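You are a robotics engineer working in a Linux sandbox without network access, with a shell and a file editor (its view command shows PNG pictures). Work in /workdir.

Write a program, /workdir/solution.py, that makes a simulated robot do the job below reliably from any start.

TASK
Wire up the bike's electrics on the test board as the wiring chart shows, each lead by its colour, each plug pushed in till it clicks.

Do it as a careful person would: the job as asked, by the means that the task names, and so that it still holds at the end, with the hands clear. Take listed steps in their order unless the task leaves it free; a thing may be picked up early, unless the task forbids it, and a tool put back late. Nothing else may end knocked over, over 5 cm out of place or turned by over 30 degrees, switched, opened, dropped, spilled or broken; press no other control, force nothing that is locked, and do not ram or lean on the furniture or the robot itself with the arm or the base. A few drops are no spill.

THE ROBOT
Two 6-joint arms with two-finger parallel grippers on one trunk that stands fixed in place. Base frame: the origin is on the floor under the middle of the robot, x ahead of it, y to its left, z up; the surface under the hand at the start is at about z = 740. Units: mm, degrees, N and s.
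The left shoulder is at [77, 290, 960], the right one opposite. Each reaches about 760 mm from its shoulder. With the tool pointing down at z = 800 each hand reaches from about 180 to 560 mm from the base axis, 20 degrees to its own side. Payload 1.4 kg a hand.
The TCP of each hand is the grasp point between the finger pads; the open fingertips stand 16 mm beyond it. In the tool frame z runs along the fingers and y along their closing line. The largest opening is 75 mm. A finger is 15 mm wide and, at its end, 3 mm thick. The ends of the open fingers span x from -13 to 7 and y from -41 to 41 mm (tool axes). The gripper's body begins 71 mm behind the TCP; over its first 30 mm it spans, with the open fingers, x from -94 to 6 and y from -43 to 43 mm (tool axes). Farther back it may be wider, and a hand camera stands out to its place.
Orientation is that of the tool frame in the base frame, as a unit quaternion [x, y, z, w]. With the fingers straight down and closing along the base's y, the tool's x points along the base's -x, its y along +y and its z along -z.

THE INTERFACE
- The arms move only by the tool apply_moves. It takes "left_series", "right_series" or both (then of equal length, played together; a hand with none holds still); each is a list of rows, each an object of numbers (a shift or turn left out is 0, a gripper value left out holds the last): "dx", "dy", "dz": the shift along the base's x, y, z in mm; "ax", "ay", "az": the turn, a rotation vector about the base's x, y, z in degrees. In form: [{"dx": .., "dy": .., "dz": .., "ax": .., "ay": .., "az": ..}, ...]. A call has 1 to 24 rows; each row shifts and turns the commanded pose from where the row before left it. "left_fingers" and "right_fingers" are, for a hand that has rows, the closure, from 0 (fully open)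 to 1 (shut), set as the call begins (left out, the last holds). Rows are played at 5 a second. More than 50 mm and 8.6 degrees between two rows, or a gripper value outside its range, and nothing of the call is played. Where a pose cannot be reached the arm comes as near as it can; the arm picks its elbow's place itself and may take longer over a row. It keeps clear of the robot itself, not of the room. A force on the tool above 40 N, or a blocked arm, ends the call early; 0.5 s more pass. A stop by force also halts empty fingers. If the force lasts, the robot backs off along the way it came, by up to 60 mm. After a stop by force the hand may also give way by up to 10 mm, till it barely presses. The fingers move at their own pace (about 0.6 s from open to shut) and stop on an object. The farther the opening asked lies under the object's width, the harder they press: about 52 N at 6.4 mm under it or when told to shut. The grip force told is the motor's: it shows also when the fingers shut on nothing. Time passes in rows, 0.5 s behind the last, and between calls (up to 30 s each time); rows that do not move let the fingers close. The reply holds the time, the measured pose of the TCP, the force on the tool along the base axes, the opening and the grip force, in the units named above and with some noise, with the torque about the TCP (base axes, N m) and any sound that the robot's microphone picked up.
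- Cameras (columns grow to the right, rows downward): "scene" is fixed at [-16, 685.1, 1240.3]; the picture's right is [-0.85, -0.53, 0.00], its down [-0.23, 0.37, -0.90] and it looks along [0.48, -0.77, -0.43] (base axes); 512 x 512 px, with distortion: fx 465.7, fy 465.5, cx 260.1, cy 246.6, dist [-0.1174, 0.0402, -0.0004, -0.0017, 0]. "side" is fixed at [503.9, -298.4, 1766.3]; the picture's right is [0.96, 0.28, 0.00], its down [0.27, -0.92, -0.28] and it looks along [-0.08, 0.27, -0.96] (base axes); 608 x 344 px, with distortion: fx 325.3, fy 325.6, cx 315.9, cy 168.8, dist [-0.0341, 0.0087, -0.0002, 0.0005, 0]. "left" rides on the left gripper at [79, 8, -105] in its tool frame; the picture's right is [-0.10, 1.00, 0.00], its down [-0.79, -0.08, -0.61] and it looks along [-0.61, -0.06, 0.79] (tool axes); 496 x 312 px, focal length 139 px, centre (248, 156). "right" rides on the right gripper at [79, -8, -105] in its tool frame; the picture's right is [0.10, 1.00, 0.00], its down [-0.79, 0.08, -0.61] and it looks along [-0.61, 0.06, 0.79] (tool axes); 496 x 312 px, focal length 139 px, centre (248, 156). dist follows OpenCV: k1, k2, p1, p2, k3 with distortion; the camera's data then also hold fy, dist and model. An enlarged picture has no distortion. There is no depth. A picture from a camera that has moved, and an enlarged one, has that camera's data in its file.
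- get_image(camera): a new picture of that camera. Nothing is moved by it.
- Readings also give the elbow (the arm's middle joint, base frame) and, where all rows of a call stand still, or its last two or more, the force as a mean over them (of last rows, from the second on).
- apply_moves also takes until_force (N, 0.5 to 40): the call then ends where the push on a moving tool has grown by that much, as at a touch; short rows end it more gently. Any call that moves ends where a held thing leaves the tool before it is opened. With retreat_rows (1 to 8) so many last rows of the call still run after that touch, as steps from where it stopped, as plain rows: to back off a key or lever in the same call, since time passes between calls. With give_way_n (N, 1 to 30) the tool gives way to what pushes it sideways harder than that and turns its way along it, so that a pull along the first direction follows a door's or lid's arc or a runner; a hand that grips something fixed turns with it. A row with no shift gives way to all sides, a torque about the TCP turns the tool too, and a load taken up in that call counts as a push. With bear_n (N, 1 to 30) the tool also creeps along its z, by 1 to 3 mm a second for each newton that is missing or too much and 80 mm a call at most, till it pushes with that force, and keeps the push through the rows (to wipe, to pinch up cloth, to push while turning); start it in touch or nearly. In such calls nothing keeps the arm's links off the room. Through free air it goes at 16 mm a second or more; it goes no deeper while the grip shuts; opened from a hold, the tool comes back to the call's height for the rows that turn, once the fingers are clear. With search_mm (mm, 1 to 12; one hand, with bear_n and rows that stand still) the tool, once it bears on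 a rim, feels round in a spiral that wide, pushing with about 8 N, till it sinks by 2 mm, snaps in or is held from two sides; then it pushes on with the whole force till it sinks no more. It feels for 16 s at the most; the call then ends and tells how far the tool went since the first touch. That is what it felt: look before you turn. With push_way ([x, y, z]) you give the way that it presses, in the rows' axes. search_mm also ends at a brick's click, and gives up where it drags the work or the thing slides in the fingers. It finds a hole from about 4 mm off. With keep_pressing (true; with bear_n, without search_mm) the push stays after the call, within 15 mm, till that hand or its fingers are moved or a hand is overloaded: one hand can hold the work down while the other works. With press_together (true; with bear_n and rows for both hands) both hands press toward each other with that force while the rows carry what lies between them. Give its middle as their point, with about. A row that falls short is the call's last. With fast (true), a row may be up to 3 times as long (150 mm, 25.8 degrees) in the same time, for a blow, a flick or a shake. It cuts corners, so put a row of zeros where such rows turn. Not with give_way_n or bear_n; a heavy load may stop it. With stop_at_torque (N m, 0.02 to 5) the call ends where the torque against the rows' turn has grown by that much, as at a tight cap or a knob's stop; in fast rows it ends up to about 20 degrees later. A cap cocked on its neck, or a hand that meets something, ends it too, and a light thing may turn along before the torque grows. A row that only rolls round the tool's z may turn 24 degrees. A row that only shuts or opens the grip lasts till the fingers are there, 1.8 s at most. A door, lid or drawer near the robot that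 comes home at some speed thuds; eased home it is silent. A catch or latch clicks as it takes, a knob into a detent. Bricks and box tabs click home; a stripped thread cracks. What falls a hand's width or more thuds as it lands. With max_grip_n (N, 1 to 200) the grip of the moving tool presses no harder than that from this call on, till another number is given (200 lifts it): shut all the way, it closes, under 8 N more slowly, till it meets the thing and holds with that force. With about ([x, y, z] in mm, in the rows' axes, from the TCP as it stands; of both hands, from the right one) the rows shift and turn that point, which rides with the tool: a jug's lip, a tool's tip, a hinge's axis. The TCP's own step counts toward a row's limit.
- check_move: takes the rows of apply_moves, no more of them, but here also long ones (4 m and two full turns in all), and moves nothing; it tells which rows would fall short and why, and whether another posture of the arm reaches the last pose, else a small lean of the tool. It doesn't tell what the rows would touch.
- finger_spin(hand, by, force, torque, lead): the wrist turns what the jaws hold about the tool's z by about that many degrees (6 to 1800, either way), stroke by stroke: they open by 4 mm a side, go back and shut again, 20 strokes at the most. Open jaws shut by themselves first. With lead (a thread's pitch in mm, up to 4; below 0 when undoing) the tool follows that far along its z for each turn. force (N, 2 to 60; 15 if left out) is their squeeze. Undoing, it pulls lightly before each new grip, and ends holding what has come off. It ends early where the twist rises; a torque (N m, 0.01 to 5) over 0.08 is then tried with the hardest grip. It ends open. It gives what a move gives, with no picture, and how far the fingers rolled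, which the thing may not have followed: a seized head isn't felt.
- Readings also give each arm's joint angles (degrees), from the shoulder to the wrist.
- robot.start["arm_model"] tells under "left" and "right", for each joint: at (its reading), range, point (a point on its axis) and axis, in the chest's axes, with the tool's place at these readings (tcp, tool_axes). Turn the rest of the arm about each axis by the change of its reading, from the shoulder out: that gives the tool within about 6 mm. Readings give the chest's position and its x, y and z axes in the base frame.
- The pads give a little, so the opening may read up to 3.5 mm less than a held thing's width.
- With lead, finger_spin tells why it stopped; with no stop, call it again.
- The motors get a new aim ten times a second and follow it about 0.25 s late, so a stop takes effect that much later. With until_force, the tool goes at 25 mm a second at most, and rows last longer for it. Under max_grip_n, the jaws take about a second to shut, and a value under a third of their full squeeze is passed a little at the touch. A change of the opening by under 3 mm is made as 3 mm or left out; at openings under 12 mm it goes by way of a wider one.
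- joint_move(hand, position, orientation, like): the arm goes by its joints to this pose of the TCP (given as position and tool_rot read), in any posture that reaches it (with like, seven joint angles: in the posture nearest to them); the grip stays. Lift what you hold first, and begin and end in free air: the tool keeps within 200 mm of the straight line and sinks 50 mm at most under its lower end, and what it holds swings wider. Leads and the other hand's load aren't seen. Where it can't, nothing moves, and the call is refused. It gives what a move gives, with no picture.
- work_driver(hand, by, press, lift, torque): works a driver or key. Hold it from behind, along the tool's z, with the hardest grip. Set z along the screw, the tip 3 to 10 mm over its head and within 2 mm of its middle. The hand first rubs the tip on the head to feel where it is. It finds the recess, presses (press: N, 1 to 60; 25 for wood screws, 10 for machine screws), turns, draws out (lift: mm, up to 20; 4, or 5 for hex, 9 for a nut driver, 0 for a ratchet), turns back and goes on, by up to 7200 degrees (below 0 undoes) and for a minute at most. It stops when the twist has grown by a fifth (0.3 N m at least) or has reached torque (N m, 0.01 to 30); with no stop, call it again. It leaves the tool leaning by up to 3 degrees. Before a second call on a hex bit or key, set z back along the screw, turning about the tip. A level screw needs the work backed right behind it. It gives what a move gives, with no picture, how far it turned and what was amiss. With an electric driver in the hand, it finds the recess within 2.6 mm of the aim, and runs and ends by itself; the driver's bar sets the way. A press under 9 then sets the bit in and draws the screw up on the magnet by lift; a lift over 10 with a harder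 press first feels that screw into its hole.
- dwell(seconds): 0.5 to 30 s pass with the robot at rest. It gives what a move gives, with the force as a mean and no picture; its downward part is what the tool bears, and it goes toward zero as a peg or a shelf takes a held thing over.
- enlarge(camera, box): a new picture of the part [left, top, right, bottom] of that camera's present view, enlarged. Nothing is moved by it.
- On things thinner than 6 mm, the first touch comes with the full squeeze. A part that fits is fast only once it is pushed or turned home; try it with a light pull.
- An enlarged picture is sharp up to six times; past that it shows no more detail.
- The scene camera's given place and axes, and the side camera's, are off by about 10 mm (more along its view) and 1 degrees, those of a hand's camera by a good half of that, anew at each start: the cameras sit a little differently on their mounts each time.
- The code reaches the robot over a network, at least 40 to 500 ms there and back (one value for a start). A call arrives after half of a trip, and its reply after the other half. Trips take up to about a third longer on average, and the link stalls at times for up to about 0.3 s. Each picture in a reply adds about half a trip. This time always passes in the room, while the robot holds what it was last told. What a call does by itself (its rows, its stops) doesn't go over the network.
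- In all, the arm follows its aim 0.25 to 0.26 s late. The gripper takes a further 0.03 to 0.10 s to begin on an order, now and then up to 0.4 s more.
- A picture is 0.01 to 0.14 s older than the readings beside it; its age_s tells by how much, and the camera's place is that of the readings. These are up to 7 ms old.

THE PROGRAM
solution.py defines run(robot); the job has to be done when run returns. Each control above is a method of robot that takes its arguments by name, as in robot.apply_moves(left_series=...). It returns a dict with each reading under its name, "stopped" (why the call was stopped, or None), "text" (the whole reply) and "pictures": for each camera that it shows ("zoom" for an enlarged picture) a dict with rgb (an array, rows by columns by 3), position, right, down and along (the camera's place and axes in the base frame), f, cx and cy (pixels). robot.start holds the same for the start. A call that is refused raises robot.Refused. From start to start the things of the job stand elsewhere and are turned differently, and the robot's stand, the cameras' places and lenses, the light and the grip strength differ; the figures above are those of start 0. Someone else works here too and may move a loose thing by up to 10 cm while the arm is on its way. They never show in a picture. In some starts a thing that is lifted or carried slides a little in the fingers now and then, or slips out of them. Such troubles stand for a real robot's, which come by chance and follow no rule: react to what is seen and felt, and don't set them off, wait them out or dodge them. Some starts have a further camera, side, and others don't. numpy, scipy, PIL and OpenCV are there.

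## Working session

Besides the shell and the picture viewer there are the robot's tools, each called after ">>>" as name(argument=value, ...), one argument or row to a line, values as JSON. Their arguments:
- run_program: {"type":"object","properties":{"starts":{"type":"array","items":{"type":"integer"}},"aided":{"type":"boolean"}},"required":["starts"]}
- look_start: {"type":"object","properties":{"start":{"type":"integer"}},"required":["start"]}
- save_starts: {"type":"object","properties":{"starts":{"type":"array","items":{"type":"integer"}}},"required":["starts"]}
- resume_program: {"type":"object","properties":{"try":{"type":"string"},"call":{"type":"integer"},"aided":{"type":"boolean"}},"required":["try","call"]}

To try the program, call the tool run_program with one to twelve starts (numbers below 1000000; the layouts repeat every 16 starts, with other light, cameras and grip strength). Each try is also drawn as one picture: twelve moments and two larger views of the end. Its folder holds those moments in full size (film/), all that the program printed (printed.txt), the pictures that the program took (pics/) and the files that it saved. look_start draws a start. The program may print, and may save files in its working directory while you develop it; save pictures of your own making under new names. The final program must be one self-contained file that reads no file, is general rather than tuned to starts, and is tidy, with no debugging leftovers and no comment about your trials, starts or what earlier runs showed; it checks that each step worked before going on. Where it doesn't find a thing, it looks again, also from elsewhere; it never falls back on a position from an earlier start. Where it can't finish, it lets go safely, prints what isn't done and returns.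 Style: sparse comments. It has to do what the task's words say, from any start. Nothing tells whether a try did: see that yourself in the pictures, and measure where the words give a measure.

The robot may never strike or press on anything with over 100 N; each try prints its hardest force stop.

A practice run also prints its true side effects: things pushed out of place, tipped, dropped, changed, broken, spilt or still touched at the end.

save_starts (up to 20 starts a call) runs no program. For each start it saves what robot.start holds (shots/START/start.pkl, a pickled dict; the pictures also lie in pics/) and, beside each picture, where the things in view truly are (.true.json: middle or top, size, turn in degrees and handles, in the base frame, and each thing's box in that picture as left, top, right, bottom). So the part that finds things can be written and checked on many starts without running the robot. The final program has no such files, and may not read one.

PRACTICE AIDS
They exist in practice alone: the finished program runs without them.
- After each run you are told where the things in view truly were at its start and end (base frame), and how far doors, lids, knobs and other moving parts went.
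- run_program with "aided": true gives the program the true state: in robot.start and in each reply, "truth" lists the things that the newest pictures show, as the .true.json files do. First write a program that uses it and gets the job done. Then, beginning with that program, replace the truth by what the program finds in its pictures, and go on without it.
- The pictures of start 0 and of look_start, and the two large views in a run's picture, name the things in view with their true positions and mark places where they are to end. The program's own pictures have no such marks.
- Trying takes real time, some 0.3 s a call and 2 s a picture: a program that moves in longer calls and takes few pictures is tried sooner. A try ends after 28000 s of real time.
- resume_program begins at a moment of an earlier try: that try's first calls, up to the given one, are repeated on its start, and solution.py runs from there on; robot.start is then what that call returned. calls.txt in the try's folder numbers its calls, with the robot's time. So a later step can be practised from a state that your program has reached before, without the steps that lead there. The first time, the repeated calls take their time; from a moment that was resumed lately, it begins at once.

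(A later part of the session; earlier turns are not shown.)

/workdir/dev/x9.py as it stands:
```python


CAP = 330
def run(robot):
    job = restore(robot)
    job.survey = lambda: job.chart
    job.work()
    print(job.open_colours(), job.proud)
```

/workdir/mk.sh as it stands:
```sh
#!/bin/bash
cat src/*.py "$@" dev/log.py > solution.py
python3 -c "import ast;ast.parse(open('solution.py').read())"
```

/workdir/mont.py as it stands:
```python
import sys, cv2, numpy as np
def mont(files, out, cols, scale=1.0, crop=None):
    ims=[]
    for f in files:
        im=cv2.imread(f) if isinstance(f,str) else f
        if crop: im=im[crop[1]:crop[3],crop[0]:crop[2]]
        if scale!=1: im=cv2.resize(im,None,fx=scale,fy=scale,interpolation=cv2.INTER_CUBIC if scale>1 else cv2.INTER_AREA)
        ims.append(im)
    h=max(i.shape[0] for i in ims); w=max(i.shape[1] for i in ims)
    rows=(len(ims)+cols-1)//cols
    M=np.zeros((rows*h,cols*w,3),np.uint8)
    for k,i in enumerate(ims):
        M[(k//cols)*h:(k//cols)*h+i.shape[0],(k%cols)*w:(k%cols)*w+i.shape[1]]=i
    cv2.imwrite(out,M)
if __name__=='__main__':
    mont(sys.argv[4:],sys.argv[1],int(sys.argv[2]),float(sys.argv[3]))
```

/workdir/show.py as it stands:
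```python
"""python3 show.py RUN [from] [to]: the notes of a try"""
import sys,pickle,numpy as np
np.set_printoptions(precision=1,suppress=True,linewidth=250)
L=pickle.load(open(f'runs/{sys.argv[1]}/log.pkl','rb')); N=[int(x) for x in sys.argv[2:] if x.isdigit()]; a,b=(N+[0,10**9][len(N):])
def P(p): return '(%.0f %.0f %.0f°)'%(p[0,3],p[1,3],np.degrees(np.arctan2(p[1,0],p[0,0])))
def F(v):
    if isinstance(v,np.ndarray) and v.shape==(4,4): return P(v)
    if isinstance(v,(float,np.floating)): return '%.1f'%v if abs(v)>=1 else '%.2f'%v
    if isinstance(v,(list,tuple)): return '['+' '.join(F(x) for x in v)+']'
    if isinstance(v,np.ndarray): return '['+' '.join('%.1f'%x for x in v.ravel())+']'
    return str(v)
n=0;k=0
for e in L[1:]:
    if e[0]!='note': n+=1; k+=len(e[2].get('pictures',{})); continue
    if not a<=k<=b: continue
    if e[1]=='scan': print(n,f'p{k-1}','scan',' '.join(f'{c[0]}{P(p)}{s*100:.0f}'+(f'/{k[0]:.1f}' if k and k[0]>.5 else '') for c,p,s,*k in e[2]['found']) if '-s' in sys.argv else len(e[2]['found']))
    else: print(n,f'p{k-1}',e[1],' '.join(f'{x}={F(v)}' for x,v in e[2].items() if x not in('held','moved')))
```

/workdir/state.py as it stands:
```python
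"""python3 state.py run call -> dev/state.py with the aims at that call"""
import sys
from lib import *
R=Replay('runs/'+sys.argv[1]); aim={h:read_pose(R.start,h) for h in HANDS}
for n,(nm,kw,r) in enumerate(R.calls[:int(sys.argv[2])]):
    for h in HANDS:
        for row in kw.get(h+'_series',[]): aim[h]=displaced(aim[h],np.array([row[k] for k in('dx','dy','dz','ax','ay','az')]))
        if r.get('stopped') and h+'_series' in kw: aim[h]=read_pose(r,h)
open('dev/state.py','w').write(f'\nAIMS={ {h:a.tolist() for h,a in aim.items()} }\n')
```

```bash
cd /workdir && python3 show.py 043_start56 | grep -E "socket=[0-3] " | cut -c1-120; sed -i 's/    job.work()/    job.pressed[1] = 1\n    job.work()/' dev/x9.py && ./mk.sh dev/state.py dev/x9.py
```

```text
9 p3 depth socket=0 share=0.58 off=[0.4 -0.3 0.0 8.8 -0.4 0.1]
10 p4 depth socket=1 share=0.91 off=[-1.9 0.6 -0.0 3.7 -0.0 0.8]
11 p5 depth socket=2 share=1.0 off=[0.3 0.2 0.0 -0.2 -0.3 0.1]
12 p6 depth socket=3 share=1.0 off=[0.4 0.3 -0.0 -1.1 0.0 0.3]
14 p7 depth socket=3 share=1.0 off=[0.4 -0.8 0.0 -2.1 -0.2 -1.1]
35 p22 seated socket=1 share=1.0 off=[-2.3 -1.0 -0.0 -0.7 -0.0 0.5]
42 p23 depth socket=0 share=0.44 off=[1.2 -2.1 -0.0 8.5 -0.3 0.5]
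43 p24 depth socket=1 share=0.93 off=[-0.4 -1.2 -0.0 3.9 0.0 -0.0]
44 p25 depth socket=2 share=1.0 off=[0.3 -2.1 0.0 0.2 -0.5 -0.1]
45 p26 depth socket=3 share=0.98 off=[0.3 -2.0 -0.0 -0.5 -0.0 0.1]
47 p27 depth socket=3 share=1.0 off=[0.5 -0.5 0.0 -2.8 -0.2 -1.0]
```

>>> resume_program(
  try="038_start56",
  call=649,
  aided=true,
)

```text
start 56: the program ran to its end; ended at 1213 s after 194 calls; force stops 0; side effects: none; picture: runs/045_start56/film.png
truly, at the start (base frame, mm): white lead middle [309.0, 160.0, 742.0]; white plug middle [422.0, 151.0, 746.0], turned -107.0 degrees; white plug middle [409.0, 105.0, 746.0], turned -107.0 degrees; purple lead middle [296.0, -180.0, 744.0]; purple plug middle [403.0, -220.0, 746.0], turned -124.0 degrees; purple plug middle [374.0, -259.0, 746.0], turned -121.0 degrees; orange lead middle [283.0, 389.0, 742.0]; orange plug middle [395.0, 400.0, 746.0], turned -96.0 degrees; orange plug middle [390.0, 352.0, 746.0], turned -96.0 degrees; red lead middle [270.0, -152.0, 743.0]; red plug middle [361.0, -90.0, 746.0], turned -71.0 degrees; red plug middle [386.0, -137.0, 746.0], turned -75.0 degrees; yellow lead middle [299.0, 241.0, 742.0]; yellow plug middle [404.0, 283.0, 746.0], turned -81.0 degrees; yellow plug middle [412.0, 235.0, 746.0], turned -81.0 degrees; blue lead middle [305.0, -333.0, 742.0]
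truly, at the end (base frame, mm): white lead middle [402.0, 263.0, 780.0]; white plug middle [479.0, 134.0, 778.0], turned 90.0 degrees; white plug middle [479.0, 378.0, 778.0], turned 90.0 degrees; purple lead middle [372.0, 258.0, 762.0]; purple plug middle [479.0, 220.0, 778.0], turned 90.0 degrees; purple plug middle [479.0, 288.0, 778.0], turned 90.0 degrees; orange lead middle [375.0, 103.0, 758.0]; orange plug middle [479.0, 177.0, 778.0], turned -90.0 degrees; orange plug middle [479.0, 30.0, 778.0], turned -90.0 degrees; red lead middle [375.0, -3.0, 758.0]; red plug middle [479.0, 73.0, 778.0], turned -90.0 degrees; red plug middle [479.0, -78.0, 778.0], turned -90.0 degrees; yellow lead middle [375.0, -110.0, 757.0]; yellow plug middle [479.0, -35.0, 777.0], turned -90.0 degrees; yellow plug middle [479.0, -183.0, 778.0], turned -90.0 degrees; blue lead middle [375.0, -216.0, 758.0]
[] []
```

```bash
cd /workdir; python3 brief.py 045 | cut -c1-1800
```

```text
56 n=194 t=0 cpu=11 | 31p21 PRESS1 | 34p22 UNPLUG1 POP put | 49p24 UNPLUG0 POP put | 64p26 pL1 ok1 | 90p30 wL0 [92 no white plug there] | 96p32 wL0 [98 no white plug there] | 102p34 UNPLUG4 POP put | 117p36 wL4 ok1 | 147p40 wL0 ok1
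```

```bash
cd /workdir && ./mk.sh && cp -r src src_046 && python3 t36.py 3 2>&1 | tail -5 | cut -c1-200
```

```text
3 140 rR8 35 yLNone 123 30 yR10 121 pRNone 128 80 pL1 31 bR9 4 gR13 5 oL3 51 wL0 open [] wall 80 cpu 3
```

>>> run_program(
  starts=[60,61,62,63,64,65,66,67,68,69,70,71],
)

```text
start 60: the program ran to its end; ended at 916 s after 539 calls; force stops 1, the hardest at 40 N; side effects: none; picture: runs/046_start60/film.png
truly, at the start (base frame, mm): white lead middle [363.0, 73.0, 743.0]; white plug middle [468.0, 45.0, 746.0], turned -121.0 degrees; white plug middle [452.0, -2.0, 746.0], turned -117.0 degrees; purple lead middle [290.0, -343.0, 742.0]; purple plug middle [386.0, -283.0, 746.0], turned -70.0 degrees; purple plug middle [402.0, -329.0, 746.0], turned -70.0 degrees; orange lead middle [323.0, 235.0, 742.0]; orange plug middle [421.0, 292.0, 746.0], turned -72.0 degrees; orange plug middle [436.0, 246.0, 746.0], turned -72.0 degrees; red lead middle [357.0, -206.0, 742.0]; red plug middle [470.0, -213.0, 746.0], turned -106.0 degrees; red plug middle [457.0, -259.0, 746.0], turned -106.0 degrees; yellow lead middle [328.0, 93.0, 744.0]; yellow plug middle [432.0, 136.0, 747.0], turned -82.0 degrees; yellow plug middle [441.0, 86.0, 747.0], turned -81.0 degrees; blue lead middle [382.0, -436.0, 742.0]
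truly, at the end (base frame, mm): white lead middle [440.0, 155.0, 763.0]; white plug middle [529.0, 34.0, 778.0], turned 90.0 degrees; white plug middle [529.0, 278.0, 779.0], turned 90.0 degrees; purple lead middle [421.0, 157.0, 759.0]; purple plug middle [529.0, 188.0, 778.0], turned -90.0 degrees; purple plug middle [529.0, 120.0, 778.0], turned -90.0 degrees; orange lead middle [425.0, 6.0, 759.0]; orange plug middle [529.0, 77.0, 778.0], turned -90.0 degrees; orange plug middle [529.0, -70.0, 778.0], turned -90.0 degrees; red lead middle [426.0, -103.0, 756.0]; red plug middle [529.0, -27.0, 777.0], turned -89.0 degrees; red plug middle [529.0, -178.0, 779.0], turned -89.0 degrees; yellow lead middle [425.0, -211.0, 758.0]; yellow plug middle [529.0, -135.0, 779.0], turned -90.0 degrees; yellow plug middle [529.0, -283.0, 778.0], turned -90.0 degrees; blue lead middle [424.0, -318.0, 758.0]
All leads are plugged in.

start 61: the program ran to its end; ended at 832 s after 504 calls; force stops 0; side effects: none; picture: runs/046_start61/film.png
truly, at the start (base frame, mm): white lead middle [341.0, 23.0, 742.0]; white plug middle [451.0, 33.0, 746.0], turned -97.0 degrees; white plug middle [452.0, -9.0, 746.0], turned -94.0 degrees; purple lead middle [280.0, -234.0, 742.0]; purple plug middle [388.0, -267.0, 746.0], turned -119.0 degrees; purple plug middle [365.0, -309.0, 746.0], turned -119.0 degrees; orange lead middle [350.0, 254.0, 742.0]; orange plug middle [453.0, 298.0, 746.0], turned -79.0 degrees; orange plug middle [463.0, 251.0, 746.0], turned -79.0 degrees; red lead middle [279.0, -124.0, 743.0]; red plug middle [394.0, -104.0, 746.0], turned -93.0 degrees; red plug middle [384.0, -149.0, 746.0], turned -85.0 degrees; yellow lead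 middle [347.0, 75.0, 744.0]; yellow plug middle [451.0, 120.0, 746.0], turned -74.0 degrees; yellow plug middle [457.0, 80.0, 746.0], turned -75.0 degrees; blue lead middle [303.0, -470.0, 742.0]
truly, at the end (base frame, mm): white lead middle [438.0, 157.0, 762.0]; white plug middle [529.0, 278.0, 778.0], turned -90.0 degrees; white plug middle [529.0, 35.0, 778.0], turned -92.0 degrees; purple lead middle [421.0, 156.0, 756.0]; purple plug middle [529.0, 188.0, 778.0], turned -90.0 degrees; purple plug middle [529.0, 120.0, 778.0], turned -90.0 degrees; orange lead middle [425.0, 3.0, 759.0]; orange plug middle [529.0, 77.0, 778.0], turned -90.0 degrees; orange plug middle [529.0, -70.0, 779.0], turned -90.0 degrees; red lead middle [425.0, -102.0, 759.0]; red plug middle [529.0, -27.0, 778.0], turned -91.0 degrees; red plug middle [529.0, -178.0, 779.0], turned -91.0 degrees; yellow lead middle [425.0, -210.0, 759.0]; yellow plug middle [529.0, -135.0, 779.0], turned -90.0 degrees; yellow plug middle [529.0, -283.0, 778.0], turned -90.0 degrees; blue lead middle [424.0, -314.0, 760.0]
All leads are plugged in.

start 62: the program ran to its end; ended at 890 s after 490 calls; force stops 0; side effects: none; picture: runs/046_start62/film.png
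truly, at the start (base frame, mm): white lead middle [320.0, 93.0, 743.0]; white plug middle [429.0, 66.0, 746.0], turned -109.0 degrees; white plug middle [410.0, 24.0, 746.0], turned -116.0 degrees; purple lead middle [327.0, -388.0, 744.0]; purple plug middle [426.0, -330.0, 746.0], turned -71.0 degrees; purple plug middle [438.0, -377.0, 746.0], turned -75.0 degrees; orange lead middle [363.0, 201.0, 742.0]; orange plug middle [462.0, 257.0, 746.0], turned -73.0 degrees; orange plug middle [476.0, 211.0, 746.0], turned -73.0 degrees; red lead middle [293.0, -147.0, 742.0]; red plug middle [406.0, -160.0, 746.0], turned -109.0 degrees; red plug middle [390.0, -205.0, 746.0], turned -109.0 degrees; yellow lead middle [360.0, 130.0, 743.0]; yellow plug middle [471.0, 152.0, 746.0], turned -91.0 degrees; yellow plug middle [469.0, 102.0, 746.0], turned -92.0 degrees; blue lead middle [307.0, -455.0, 743.0]
truly, at the end (base frame, mm): white lead middle [439.0, 156.0, 759.0]; white plug middle [529.0, 278.0, 779.0], turned -90.0 degrees; white plug middle [529.0, 34.0, 778.0], turned -90.0 degrees; purple lead middle [421.0, 150.0, 757.0]; purple plug middle [529.0, 188.0, 777.0], turned -89.0 degrees; purple plug middle [529.0, 120.0, 778.0], turned -90.0 degrees; orange lead middle [425.0, 2.0, 759.0]; orange plug middle [529.0, 77.0, 778.0], turned -91.0 degrees; orange plug middle [529.0, -69.0, 778.0], turned -92.0 degrees; red lead middle [425.0, -102.0, 759.0]; red plug middle [529.0, -27.0, 779.0], turned -90.0 degrees; red plug middle [529.0, -178.0, 778.0], turned -90.0 degrees; yellow lead middle [425.0, -209.0, 759.0]; yellow plug middle [529.0, -135.0, 778.0], turned -90.0 degrees; yellow plug middle [529.0, -283.0, 778.0], turned -90.0 degrees; blue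 lead middle [425.0, -316.0, 762.0]
All leads are plugged in.

start 63: the program ran to its end; ended at 898 s after 566 calls; force stops 0; side effects: none; picture: runs/046_start63/film.png
truly, at the start (base frame, mm): white lead middle [322.0, 72.0, 742.0]; white plug middle [431.0, 100.0, 746.0], turned -88.0 degrees; white plug middle [433.0, 52.0, 746.0], turned -88.0 degrees; purple lead middle [300.0, -290.0, 742.0]; purple plug middle [412.0, -272.0, 746.0], turned -93.0 degrees; purple plug middle [409.0, -320.0, 746.0], turned -93.0 degrees; orange lead middle [327.0, 376.0, 742.0]; orange plug middle [437.0, 351.0, 746.0], turned -115.0 degrees; orange plug middle [417.0, 307.0, 746.0], turned -115.0 degrees; red lead middle [270.0, -112.0, 742.0]; red plug middle [382.0, -126.0, 746.0], turned -110.0 degrees; red plug middle [366.0, -171.0, 746.0], turned -110.0 degrees; yellow lead middle [309.0, 160.0, 742.0]; yellow plug middle [408.0, 216.0, 746.0], turned -73.0 degrees; yellow plug middle [422.0, 170.0, 746.0], turned -73.0 degrees; blue lead middle [282.0, -377.0, 742.0]
truly, at the end (base frame, mm): white lead middle [388.0, 204.0, 764.0]; white plug middle [479.0, 328.0, 778.0], turned -90.0 degrees; white plug middle [479.0, 84.0, 778.0], turned -89.0 degrees; purple lead middle [371.0, 205.0, 757.0]; purple plug middle [479.0, 238.0, 778.0], turned -90.0 degrees; purple plug middle [479.0, 170.0, 778.0], turned -91.0 degrees; orange lead middle [375.0, 54.0, 759.0]; orange plug middle [479.0, 127.0, 779.0], turned -90.0 degrees; orange plug middle [479.0, -20.0, 778.0], turned -90.0 degrees; red lead middle [375.0, -52.0, 757.0]; red plug middle [479.0, 23.0, 778.0], turned -90.0 degrees; red plug middle [479.0, -128.0, 778.0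], turned -90.0 degrees; yellow lead middle [375.0, -158.0, 758.0]; yellow plug middle [479.0, -85.0, 778.0], turned -90.0 degrees; yellow plug middle [479.0, -234.0, 778.0], turned -90.0 degrees; blue lead middle [374.0, -266.0, 759.0]
All leads are plugged in.

start 64: the program ran to its end; ended at 997 s after 675 calls; force stops 0; side effects: none; picture: runs/046_start64/film.png
truly, at the start (base frame, mm): white lead middle [337.0, 112.0, 742.0]; white plug middle [452.0, 122.0, 746.0], turned -103.0 degrees; white plug middle [441.0, 75.0, 746.0], turned -103.0 degrees; purple lead middle [289.0, -199.0, 742.0]; purple plug middle [393.0, -244.0, 746.0], turned -128.0 degrees; purple plug middle [363.0, -283.0, 746.0], turned -120.0 degrees; orange lead middle [279.0, 268.0, 743.0]; orange plug middle [389.0, 295.0, 746.0], turned -87.0 degrees; orange plug middle [384.0, 278.0, 746.0], turned -71.0 degrees; red lead middle [257.0, -178.0, 744.0]; red plug middle [359.0, -145.0, 746.0], turned -92.0 degrees; red plug middle [374.0, -199.0, 747.0], turned -90.0 degrees; yellow lead middle [266.0, 199.0, 742.0]; yellow plug middle [378.0, 189.0, 746.0], turned -104.0 degrees; yellow plug middle [364.0, 143.0, 746.0], turned -109.0 degrees; blue lead middle [333.0, -325.0, 742.0]
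truly, at the end (base frame, mm): white lead middle [394.0, 210.0, 767.0]; white plug middle [479.0, 84.0, 778.0], turned -104.0 degrees; white plug middle [479.0, 328.0, 777.0], turned 89.0 degrees; purple lead middle [372.0, 203.0, 755.0]; purple plug middle [479.0, 238.0, 778.0], turned -90.0 degrees; purple plug middle [479.0, 170.0, 778.0], turned -90.0 degrees; orange lead middle [374.0, 48.0, 762.0]; orange plug middle [478.0, 127.0, 778.0], turned -90.0 degrees; orange plug middle [479.0, -20.0, 778.0], turned -90.0 degrees; red lead middle [377.0, -42.0, 762.0]; red plug middle [479.0, 23.0, 778.0], turned -89.0 degrees; red plug middle [479.0, -128.0, 778.0], turned -90.0 degrees; yellow lead middle [375.0, -159.0, 759.0]; yellow plug middle [479.0, -85.0, 778.0], turned -91.0 degrees; yellow plug middle [479.0, -234.0, 778.0], turned -90.0 degrees; blue lead middle [376.0, -276.0, 757.0]
All leads are plugged in.

start 65: the program ran to its end; ended at 794 s after 473 calls; force stops 0; side effects: none; picture: runs/046_start65/film.png
truly, at the start (base frame, mm): white lead middle [330.0, 78.0, 742.0]; white plug middle [443.0, 66.0, 746.0], turned -108.0 degrees; white plug middle [428.0, 20.0, 746.0], turned -108.0 degrees; purple lead middle [253.0, -332.0, 741.0]; purple plug middle [360.0, -289.0, 746.0], turned -78.0 degrees; purple plug middle [362.0, -333.0, 747.0], turned -75.0 degrees; orange lead middle [347.0, 297.0, 742.0]; orange plug middle [460.0, 296.0, 746.0], turned -103.0 degrees; orange plug middle [449.0, 249.0, 746.0], turned -103.0 degrees; red lead middle [285.0, -168.0, 743.0]; red plug middle [381.0, -159.0, 747.0], turned -111.0 degrees; red plug middle [406.0, -205.0, 746.0], turned -95.0 degrees; yellow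 lead middle [336.0, 180.0, 742.0]; yellow plug middle [447.0, 201.0, 746.0], turned -91.0 degrees; yellow plug middle [446.0, 153.0, 746.0], turned -91.0 degrees; blue lead middle [337.0, -384.0, 743.0]
truly, at the end (base frame, mm): white lead middle [439.0, 156.0, 757.0]; white plug middle [529.0, 278.0, 778.0], turned -90.0 degrees; white plug middle [529.0, 34.0, 778.0], turned -90.0 degrees; purple lead middle [421.0, 157.0, 758.0]; purple plug middle [529.0, 188.0, 778.0], turned -90.0 degrees; purple plug middle [529.0, 120.0, 778.0], turned -91.0 degrees; orange lead middle [425.0, 4.0, 759.0]; orange plug middle [529.0, 77.0, 778.0], turned -90.0 degrees; orange plug middle [529.0, -70.0, 778.0], turned -90.0 degrees; red lead middle [425.0, -104.0, 760.0]; red plug middle [529.0, -178.0, 778.0], turned 90.0 degrees; red plug middle [529.0, -27.0, 777.0], turned 91.0 degrees; yellow lead middle [425.0, -210.0, 759.0]; yellow plug middle [529.0, -135.0, 778.0], turned -90.0 degrees; yellow plug middle [529.0, -283.0, 778.0], turned -90.0 degrees; blue lead middle [424.0, -316.0, 759.0]
All leads are plugged in.

start 66: the program ran to its end; ended at 705 s after 455 calls; force stops 0; side effects: none; picture: runs/046_start66/film.png
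truly, at the start (base frame, mm): white lead middle [311.0, 81.0, 742.0]; white plug middle [419.0, 113.0, 746.0], turned -86.0 degrees; white plug middle [423.0, 65.0, 746.0], turned -86.0 degrees; purple lead middle [275.0, -198.0, 742.0]; purple plug middle [387.0, -187.0, 746.0], turned -97.0 degrees; purple plug middle [382.0, -235.0, 746.0], turned -97.0 degrees; orange lead middle [320.0, 379.0, 742.0]; orange plug middle [430.0, 407.0, 746.0], turned -88.0 degrees; orange plug middle [432.0, 359.0, 746.0], turned -88.0 degrees; red lead middle [335.0, -38.0, 743.0]; red plug middle [448.0, -53.0, 746.0], turned -104.0 degrees; red plug middle [431.0, -97.0, 746.0], turned -110.0 degrees; yellow lead middle [336.0, 229.0, 742.0]; yellow plug middle [437.0, 279.0, 746.0], turned -76.0 degrees; yellow plug middle [449.0, 232.0, 746.0], turned -76.0 degrees; blue lead middle [304.0, -280.0, 742.0]
truly, at the end (base frame, mm): white lead middle [388.0, 257.0, 763.0]; white plug middle [479.0, 378.0, 778.0], turned -90.0 degrees; white plug middle [479.0, 134.0, 778.0], turned -91.0 degrees; purple lead middle [371.0, 255.0, 757.0]; purple plug middle [479.0, 288.0, 778.0], turned -90.0 degrees; purple plug middle [479.0, 220.0, 778.0], turned -90.0 degrees; orange lead middle [375.0, 103.0, 758.0]; orange plug middle [479.0, 177.0, 778.0], turned -90.0 degrees; orange plug middle [479.0, 30.0, 778.0], turned -90.0 degrees; red lead middle [374.0, -5.0, 759.0]; red plug middle [479.0, 72.0, 778.0], turned -87.0 degrees; red plug middle [479.0, -78.0, 778.0], turned -90.0 degrees; yellow lead middle [375.0, -109.0, 757.0]; yellow plug middle [479.0, -35.0, 778.0], turned -90.0 degrees; yellow plug middle [479.0, -183.0, 778.0], turned -90.0 degrees; blue lead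 middle [374.0, -215.0, 758.0]
All leads are plugged in.

start 67: the program ran to its end; ended at 754 s after 495 calls; force stops 1, the hardest at 40 N; side effects: none; picture: runs/046_start67/film.png
truly, at the start (base frame, mm): white lead middle [333.0, 119.0, 742.0]; white plug middle [447.0, 116.0, 746.0], turned -104.0 degrees; white plug middle [435.0, 70.0, 746.0], turned -104.0 degrees; purple lead middle [289.0, -325.0, 743.0]; purple plug middle [368.0, -244.0, 746.0], turned -57.0 degrees; purple plug middle [395.0, -284.0, 747.0], turned -57.0 degrees; orange lead middle [372.0, 310.0, 742.0]; orange plug middle [483.0, 342.0, 746.0], turned -86.0 degrees; orange plug middle [481.0, 293.0, 746.0], turned -84.0 degrees; red lead middle [327.0, -129.0, 742.0]; red plug middle [440.0, -131.0, 746.0], turned -103.0 degrees; red plug middle [430.0, -178.0, 746.0], turned -103.0 degrees; yellow lead middle [320.0, 233.0, 742.0]; yellow plug middle [425.0, 220.0, 746.0], turned -110.0 degrees; yellow plug middle [423.0, 178.0, 746.0], turned -115.0 degrees; blue lead middle [370.0, -375.0, 742.0]
truly, at the end (base frame, mm): white lead middle [438.0, 205.0, 765.0]; white plug middle [529.0, 328.0, 778.0], turned -90.0 degrees; white plug middle [529.0, 84.0, 778.0], turned -90.0 degrees; purple lead middle [422.0, 199.0, 759.0]; purple plug middle [529.0, 237.0, 778.0], turned -90.0 degrees; purple plug middle [529.0, 170.0, 778.0], turned -90.0 degrees; orange lead middle [425.0, 53.0, 758.0]; orange plug middle [529.0, 127.0, 778.0], turned -90.0 degrees; orange plug middle [529.0, -20.0, 778.0], turned -90.0 degrees; red lead middle [425.0, -52.0, 757.0]; red plug middle [529.0, 23.0, 778.0], turned -90.0 degrees; red plug middle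 [529.0, -128.0, 778.0], turned -90.0 degrees; yellow lead middle [425.0, -160.0, 758.0]; yellow plug middle [529.0, -85.0, 778.0], turned -90.0 degrees; yellow plug middle [529.0, -234.0, 778.0], turned -90.0 degrees; blue lead middle [424.0, -265.0, 758.0]
All leads are plugged in.

start 68: the program ran to its end; ended at 734 s after 449 calls; force stops 0; side effects: none; picture: runs/046_start68/film.png
truly, at the start (base frame, mm): white lead middle [296.0, -27.0, 742.0]; white plug middle [402.0, 15.0, 746.0], turned -81.0 degrees; white plug middle [409.0, -32.0, 746.0], turned -81.0 degrees; purple lead middle [257.0, -362.0, 742.0]; purple plug middle [368.0, -340.0, 746.0], turned -91.0 degrees; purple plug middle [367.0, -388.0, 746.0], turned -91.0 degrees; orange lead middle [265.0, 209.0, 742.0]; orange plug middle [377.0, 221.0, 746.0], turned -96.0 degrees; orange plug middle [372.0, 173.0, 746.0], turned -96.0 degrees; red lead middle [316.0, -214.0, 742.0]; red plug middle [429.0, -217.0, 746.0], turned -103.0 degrees; red plug middle [418.0, -263.0, 746.0], turned -103.0 degrees; yellow lead middle [280.0, 129.0, 742.0]; yellow plug middle [393.0, 128.0, 746.0], turned -103.0 degrees; yellow plug middle [382.0, 81.0, 746.0], turned -103.0 degrees; blue lead middle [312.0, -480.0, 742.0]
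truly, at the end (base frame, mm): white lead middle [388.0, 105.0, 763.0]; white plug middle [479.0, 228.0, 778.0], turned -90.0 degrees; white plug middle [479.0, -16.0, 778.0], turned -90.0 degrees; purple lead middle [371.0, 101.0, 757.0]; purple plug middle [479.0, 138.0, 778.0], turned -90.0 degrees; purple plug middle [479.0, 70.0, 778.0], turned -89.0 degrees; orange lead middle [375.0, -47.0, 757.0]; orange plug middle [479.0, 27.0, 778.0], turned -90.0 degrees; orange plug middle [479.0, -120.0, 778.0], turned -90.0 degrees; red lead middle [375.0, -154.0, 759.0]; red plug middle [479.0, -77.0, 778.0], turned -90.0 degrees; red plug middle [479.0, -228.0, 778.0], turned -90.0 degrees; yellow lead middle [375.0, -260.0, 758.0]; yellow plug middle [479.0, -185.0, 778.0], turned -90.0 degrees; yellow plug middle [479.0, -333.0, 778.0], turned -89.0 degrees; blue lead middle [375.0, -366.0, 759.0]
All leads are plugged in.

start 69: the program ran to its end; ended at 742 s after 493 calls; force stops 0; side effects: none; picture: runs/046_start69/film.png
truly, at the start (base frame, mm): white lead middle [336.0, 169.0, 742.0]; white plug middle [449.0, 155.0, 746.0], turned -110.0 degrees; white plug middle [432.0, 110.0, 746.0], turned -110.0 degrees; purple lead middle [395.0, -161.0, 742.0]; purple plug middle [498.0, -206.0, 746.0], turned -125.0 degrees; purple plug middle [470.0, -245.0, 746.0], turned -125.0 degrees; orange lead middle [384.0, 396.0, 742.0]; orange plug middle [497.0, 385.0, 746.0], turned -108.0 degrees; orange plug middle [482.0, 339.0, 746.0], turned -108.0 degrees; red lead middle [252.0, -29.0, 741.0]; red plug middle [364.0, -45.0, 746.0], turned -110.0 degrees; red plug middle [348.0, -90.0, 746.0], turned -110.0 degrees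; yellow lead middle [336.0, 240.0, 742.0]; yellow plug middle [448.0, 258.0, 746.0], turned -93.0 degrees; yellow plug middle [446.0, 210.0, 746.0], turned -93.0 degrees; blue lead middle [349.0, -338.0, 742.0]
truly, at the end (base frame, mm): white lead middle [438.0, 254.0, 763.0]; white plug middle [529.0, 378.0, 778.0], turned -90.0 degrees; white plug middle [529.0, 134.0, 778.0], turned -90.0 degrees; purple lead middle [421.0, 256.0, 757.0]; purple plug middle [529.0, 287.0, 778.0], turned -90.0 degrees; purple plug middle [529.0, 220.0, 778.0], turned -90.0 degrees; orange lead middle [425.0, 105.0, 758.0]; orange plug middle [529.0, 177.0, 778.0], turned -90.0 degrees; orange plug middle [529.0, 30.0, 777.0], turned -90.0 degrees; red lead middle [425.0, -4.0, 757.0]; red plug middle [529.0, 73.0, 778.0], turned -90.0 degrees; red plug middle [529.0, -78.0, 778.0], turned -89.0 degrees; yellow lead middle [425.0, -109.0, 758.0]; yellow plug middle [529.0, -35.0, 777.0], turned -90.0 degrees; yellow plug middle [529.0, -184.0, 778.0], turned -90.0 degrees; blue lead middle [425.0, -216.0, 757.0]
All leads are plugged in.

start 70: the program ran to its end; ended at 736 s after 501 calls; force stops 0; side effects: none; picture: runs/046_start70/film.png
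truly, at the start (base frame, mm): white lead middle [384.0, -28.0, 742.0]; white plug middle [472.0, 44.0, 746.0], turned -63.0 degrees; white plug middle [494.0, 1.0, 746.0], turned -63.0 degrees; purple lead middle [308.0, -252.0, 742.0]; purple plug middle [414.0, -214.0, 746.0], turned -83.0 degrees; purple plug middle [420.0, -262.0, 746.0], turned -83.0 degrees; orange lead middle [349.0, 329.0, 742.0]; orange plug middle [459.0, 305.0, 746.0], turned -115.0 degrees; orange plug middle [439.0, 261.0, 746.0], turned -115.0 degrees; red lead middle [368.0, -178.0, 742.0]; red plug middle [478.0, -150.0, 746.0], turned -88.0 degrees; red plug middle [479.0, -198.0, 746.0], turned -88.0 degrees; yellow lead middle [355.0, 128.0, 742.0]; yellow plug middle [467.0, 139.0, 746.0], turned -96.0 degrees; yellow plug middle [462.0, 92.0, 746.0], turned -96.0 degrees; blue lead middle [385.0, -382.0, 742.0]
truly, at the end (base frame, mm): white lead middle [438.0, 156.0, 762.0]; white plug middle [529.0, 278.0, 778.0], turned -90.0 degrees; white plug middle [529.0, 34.0, 778.0], turned -90.0 degrees; purple lead middle [421.0, 156.0, 758.0]; purple plug middle [529.0, 188.0, 778.0], turned -90.0 degrees; purple plug middle [529.0, 120.0, 778.0], turned -90.0 degrees; orange lead middle [425.0, 6.0, 758.0]; orange plug middle [529.0, 77.0, 778.0], turned -90.0 degrees; orange plug middle [529.0, -69.0, 777.0], turned -91.0 degrees; red lead middle [425.0, -103.0, 756.0]; red plug middle [529.0, -27.0, 777.0], turned -90.0 degrees; red plug middle [529.0, -178.0, 777.0], turned -90.0 degrees; yellow lead middle [425.0, -212.0, 758.0]; yellow plug middle [529.0, -135.0, 778.0], turned -89.0 degrees; yellow plug middle [529.0, -283.0, 778.0], turned -90.0 degrees; blue lead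 middle [425.0, -316.0, 758.0]
All leads are plugged in.

start 71: the program ran to its end; ended at 1065 s after 674 calls; force stops 0; side effects: none; picture: runs/046_start71/film.png
truly, at the start (base frame, mm): white lead middle [362.0, 41.0, 743.0]; white plug middle [477.0, 48.0, 746.0], turned -93.0 degrees; white plug middle [465.0, 9.0, 746.0], turned -95.0 degrees; purple lead middle [258.0, -325.0, 742.0]; purple plug middle [352.0, -263.0, 746.0], turned -69.0 degrees; purple plug middle [369.0, -308.0, 746.0], turned -69.0 degrees; orange lead middle [334.0, 334.0, 742.0]; orange plug middle [443.0, 303.0, 746.0], turned -118.0 degrees; orange plug middle [420.0, 261.0, 746.0], turned -118.0 degrees; red lead middle [301.0, -124.0, 742.0]; red plug middle [411.0, -152.0, 746.0], turned -117.0 degrees; red plug middle [389.0, -195.0, 746.0], turned -117.0 degrees; yellow lead middle [362.0, 169.0, 742.0]; yellow plug middle [473.0, 187.0, 746.0], turned -93.0 degrees; yellow plug middle [470.0, 139.0, 746.0], turned -93.0 degrees; blue lead middle [280.0, -461.0, 742.0]
truly, at the end (base frame, mm): white lead middle [439.0, 157.0, 757.0]; white plug middle [529.0, 278.0, 777.0], turned -90.0 degrees; white plug middle [529.0, 34.0, 778.0], turned -90.0 degrees; purple lead middle [432.0, 123.0, 765.0]; purple plug middle [529.0, 188.0, 778.0], turned -174.0 degrees; purple plug middle [529.0, 120.0, 778.0], turned -90.0 degrees; orange lead middle [425.0, 3.0, 758.0]; orange plug middle [529.0, 77.0, 778.0], turned -90.0 degrees; orange plug middle [529.0, -70.0, 778.0], turned -90.0 degrees; red lead middle [425.0, -103.0, 757.0]; red plug middle [529.0, -27.0, 778.0], turned -90.0 degrees; red plug middle [529.0, -178.0, 778.0],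 turned -90.0 degrees; yellow lead middle [425.0, -207.0, 761.0]; yellow plug middle [529.0, -135.0, 778.0], turned -90.0 degrees; yellow plug middle [529.0, -283.0, 778.0], turned -90.0 degrees; blue lead middle [424.0, -314.0, 760.0]
All leads are plugged in.
```

```bash
cd /workdir; python3 brief.py 046 | sed -E 's/[0-9]+p[0-9]+ [a-z][LR][0-9]+ ok1 \| //g' | cut -c1-1200
```

```text
60 n=539 t=916 cpu=27 | 74p27 gR11 STOP [85 fingers did not get down beside green ] | 217p52 yR7 ok2 | 245p57 wL0 [252 fingers did not get down beside white ] | 375p81 pRNone put | 479p96 bR9 [481 something lies on or beside blue plug] | 485p98 bR9 ok1

61 n=504 t=832 cpu=26 | 109p34 pRNone [115 fingers did not get down beside purple] | 121p38 pRNone put | 400p83 oR6 ok2 | 456p92 wL4 ok1

62 n=490 t=890 cpu=25 | 217p50 pRNone put | 441p88 oL3 ok1

63 n=566 t=898 cpu=29 | 73p26 rR5 [75 something lies on or beside red plug] | 79p28 rR5 [81 something lies on or beside red plug] | 85p30 UNPLUG8 POP put | 215p51 pRNone put | 400p80 oL3 [415 fingers did not get down beside orange] | 450p90 oL3 ok2 | 478p95 wL0 [480 something lies on or beside white plug] | 517p102 wL0 ok1

64 n=675 t=997 cpu=35 | 323p67 oL6 [330 fingers did not get down beside orange] | 336p71 oL3 [342 fingers did not get down beside orange] | 377p79 oL6 x1(3) x1(3) [412 orange plug did not go in] put | 447p89 wR4 [457 right arm did not follow] put THUD | 464p93 wL0 [477 another cord lies between fingers and ] | 483p99 wL0 [494 fingers did not get down beside white ] | 500p104 wL0 [515 another cord lies between fingers and ] | 521p110 TUGw391.0 [523 no white cord there] | 526p112 wR4 [540 fingers did not get down beside white ] | 545p117 TUGw355.0 [547 no white cord there] | 549p119 TUGw337.0 [551 no white cord there] | 553p121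 TUGw373.0 | 568p123 TUGw379.0 | 617p130 wL4 [624 fingers did not close on plug alone] | 628p133 wL4 ok1

65 n=473 t=794 cpu=23 | 322p68 pRNone put | 425p83 bR9 ok1

66 n=455 t=705 cpu=23 | 408p80 rR5 ok1

67 n=495 t=754 cpu=26 | 98p31 yLNone put | 172p43 pRNone STOP put | 448p86 wL0 ok1

68 n=449 t=734 cpu=25 | 95p31 pR2 ok2 | 402p79 rR5 ok1

69 n=493 t=742 cpu=25 | 42p22 pRNone put | 445p86 wL0 ok1

70 n=501 t=736 cpu=26 | 42p22 pRNone put | 102p32 pL2 put [115 purple plug did not go in] | 450p88 oL6 ok1

71 n=674 t=1065 cpu=39 | 233p55 pRNone [235 something lies on or beside purple plug] | 249p61 pRNone [256 fingers did not get down beside purple] | 267p67 pL1 [276 fingers did not get down beside purple] | 287p74 pRNone [294 fingers did not get down beside purple] | 302p79 TUGp391.0 | 322p82 pRNone put | 342p85 pL1 [345 purple plug lies otherwise than expected] | 350p87 bR9 ok2 | 405p96 gR13 ok2 | 518p113 pL1 [520 purple plug lies otherwise than expected] | 524p115 pL2 [542 fingers did not close on plug alone] | 581p126 UNPLUG2 POP put | 626p132 pL1 ok1
```

```bash
cd /workdir && cat > t87.py <<'EOF'
"""last close-ups of sockets 9, 11, 12, 13 per start"""
import pickle,sys,glob,cv2,numpy as np
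from mont import mont
ims=[]
for d in sorted(glob.glob(f'runs/{sys.argv[1]}_start*')):
    L=pickle.load(open(d+'/log.pkl','rb')); k=0; last={}
    for e in L[1:]:
        if e[0]!='note': k+=len(e[2].get('pictures',{})); continue
        if e[1]=='depth': last[e[2]['socket']]=(k-1,e[2]['off'],e[2]['share'])
    fs=[f for f in sorted(glob.glob(d+'/pics/*.png'),key=lambda f:int(f.split('/')[-1].split('_')[0])) if '/000_' not in f]
    print(d[-2:],[(s,round(last[s][1][0],1),round(last[s][2],1)) for s in (9,10,11,12,13)].__repr__().replace('np.float64',''))
    for s in (9,11,12,13):
        im=cv2.imread(fs[last[s][0]])[::-1,::-1][40:270,130:370].copy(); cv2.putText(im,f'{d[-2:]}:{s}',(4,26),0,.9,(0,255,255),2); ims.append(im)
mont(ims,'v/a.png',12,.58)
EOF
python3 t87.py 046
```

```text
60 [(9, (-0.9), 1.0), (10, (0.4), 1.0), (11, (0.5), 1.0), (12, (0.3), 1.0), (13, (-0.8), 1.0)]
61 [(9, (0.1), 1.0), (10, (-0.1), 1.0), (11, (0.2), 1.0), (12, (0.2), 1.0), (13, (0.3), 1.0)]
62 [(9, (0.3), 1.0), (10, (-0.2), 1.0), (11, (-0.1), 1.0), (12, (-0.7), 1.0), (13, (-1.0), 1.0)]
63 [(9, (-0.4), 1.0), (10, (0.3), 1.0), (11, (0.0), 1.0), (12, (-0.7), 1.0), (13, (-1.1), 1.0)]
64 [(9, (-0.5), 1.0), (10, (-0.4), 1.0), (11, (0.1), 1.0), (12, (-0.7), 1.0), (13, (-0.5), 1.0)]
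65 [(9, (0.4), 1.0), (10, (-0.3), 1.0), (11, (0.1), 1.0), (12, (-0.4), 1.0), (13, (0.2), 1.0)]
66 [(9, (-0.6), 1.0), (10, (-0.4), 1.0), (11, (-0.0), 1.0), (12, (-0.2), 1.0), (13, (0.2), 1.0)]
67 [(9, (1.0), 1.0), (10, (0.5), 1.0), (11, (0.7), 1.0), (12, (0.3), 1.0), (13, (0.9), 1.0)]
68 [(9, (-0.3), 1.0), (10, (-0.3), 1.0), (11, (-0.8), 1.0), (12, (-1.1), 1.0), (13, (-2.6), 1.0)]
69 [(9, (0.5), 1.0), (10, (0.3), 0.9), (11, (1.0), 1.0), (12, (0.3), 1.0), (13, (1.1), 1.0)]
70 [(9, (0.0), 1.0), (10, (0.1), 0.9), (11, (0.4), 1.0), (12, (0.6), 1.0), (13, (0.2), 1.0)]
71 [(9, (-0.2), 1.0), (10, (-1.3), 0.9), (11, (-0.8), 1.0), (12, (-0.9), 1.0), (13, (-1.1), 1.0)]
```

View /workdir/v/a.png

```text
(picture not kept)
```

```bash
cd /workdir && python3 show.py 046_start64 | awk '$1>=445 && $1<=465' | cut -c1-170; python3 t84.py 046 | grep -vE "^\(|resync" 
```

```text
446 p89 scan 1
447 p89 spot cost=77.6 spot=(388 201 -0°)
447 p89 plan colour=white hand=right socket=4 spot=(388 201 -0°) side=1
447 p89 take colour=white hand=right plug=(430 71 -11°) socket=4
449 p90 close colour=white plug=(429 71 -11°) share=0.97 crowding=0.00
454 p91 touch colour=white toe=0.93 pitch=0.79 rise=0.01 share=1.0 off=[-1.6 -0.4 -0.9] plug=(428 71 -11°)
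455 p91 shut opening=12.2
457 p91 trouble colour=white text=the right arm did not follow
457 p91 spot cost=73.4 spot=(387 45 -0°)
457 p91 put colour=white spot=(387 45 -0°)
462 p92 scan 1
464 p93 scan 1
464 p93 spot cost=100.1 spot=(388 197 -0°)
464 p93 plan colour=white hand=left socket=0 spot=(388 197 -0°) side=-1
464 p93 take colour=white hand=left plug=(349 69 34°) socket=0
1 left 6 mean [-10.6  -1.5   8.3] sd [ 5.3 19.  24.8] med [-13.2  -3.1  11.7]
1 right 46 mean [-2.2 -1.5 14.9] sd [ 8.3 14.1  8.8] med [-3.7 -4.3 12.8]
-1 left 29 mean [ -8.1   4.6 -19.1] sd [ 9.7 11.9 19.4] med [ -8.1   4.2 -18.1]
-1 right 4 mean [-1.3 15.6 -7.2] sd [3.7 1.5 3.6] med [-0.8 15.3 -8. ]
white 12 mean [-5.  -7.4  7. ] sd [11.7 13.  14.1]
purple 12 mean [-5.1 -3.4 21.1] sd [ 6.9  9.3 27.9]
orange 12 mean [-9.7 -4.1 20.7] sd [10.5 17.6 13.2]
red 13 mean [ 4.  -9.1 15. ] sd [ 5.4 10.7  9.6]
yellow 12 mean [-4.8 -6.7 15.1] sd [ 7.5  7.5 10. ]
blue 12 mean [-3.   0.  10.4] sd [ 5.8 17.6  4.8]
green 12 mean [-10.4   8.6  19. ] sd [4.8 8.7 7.4]
```

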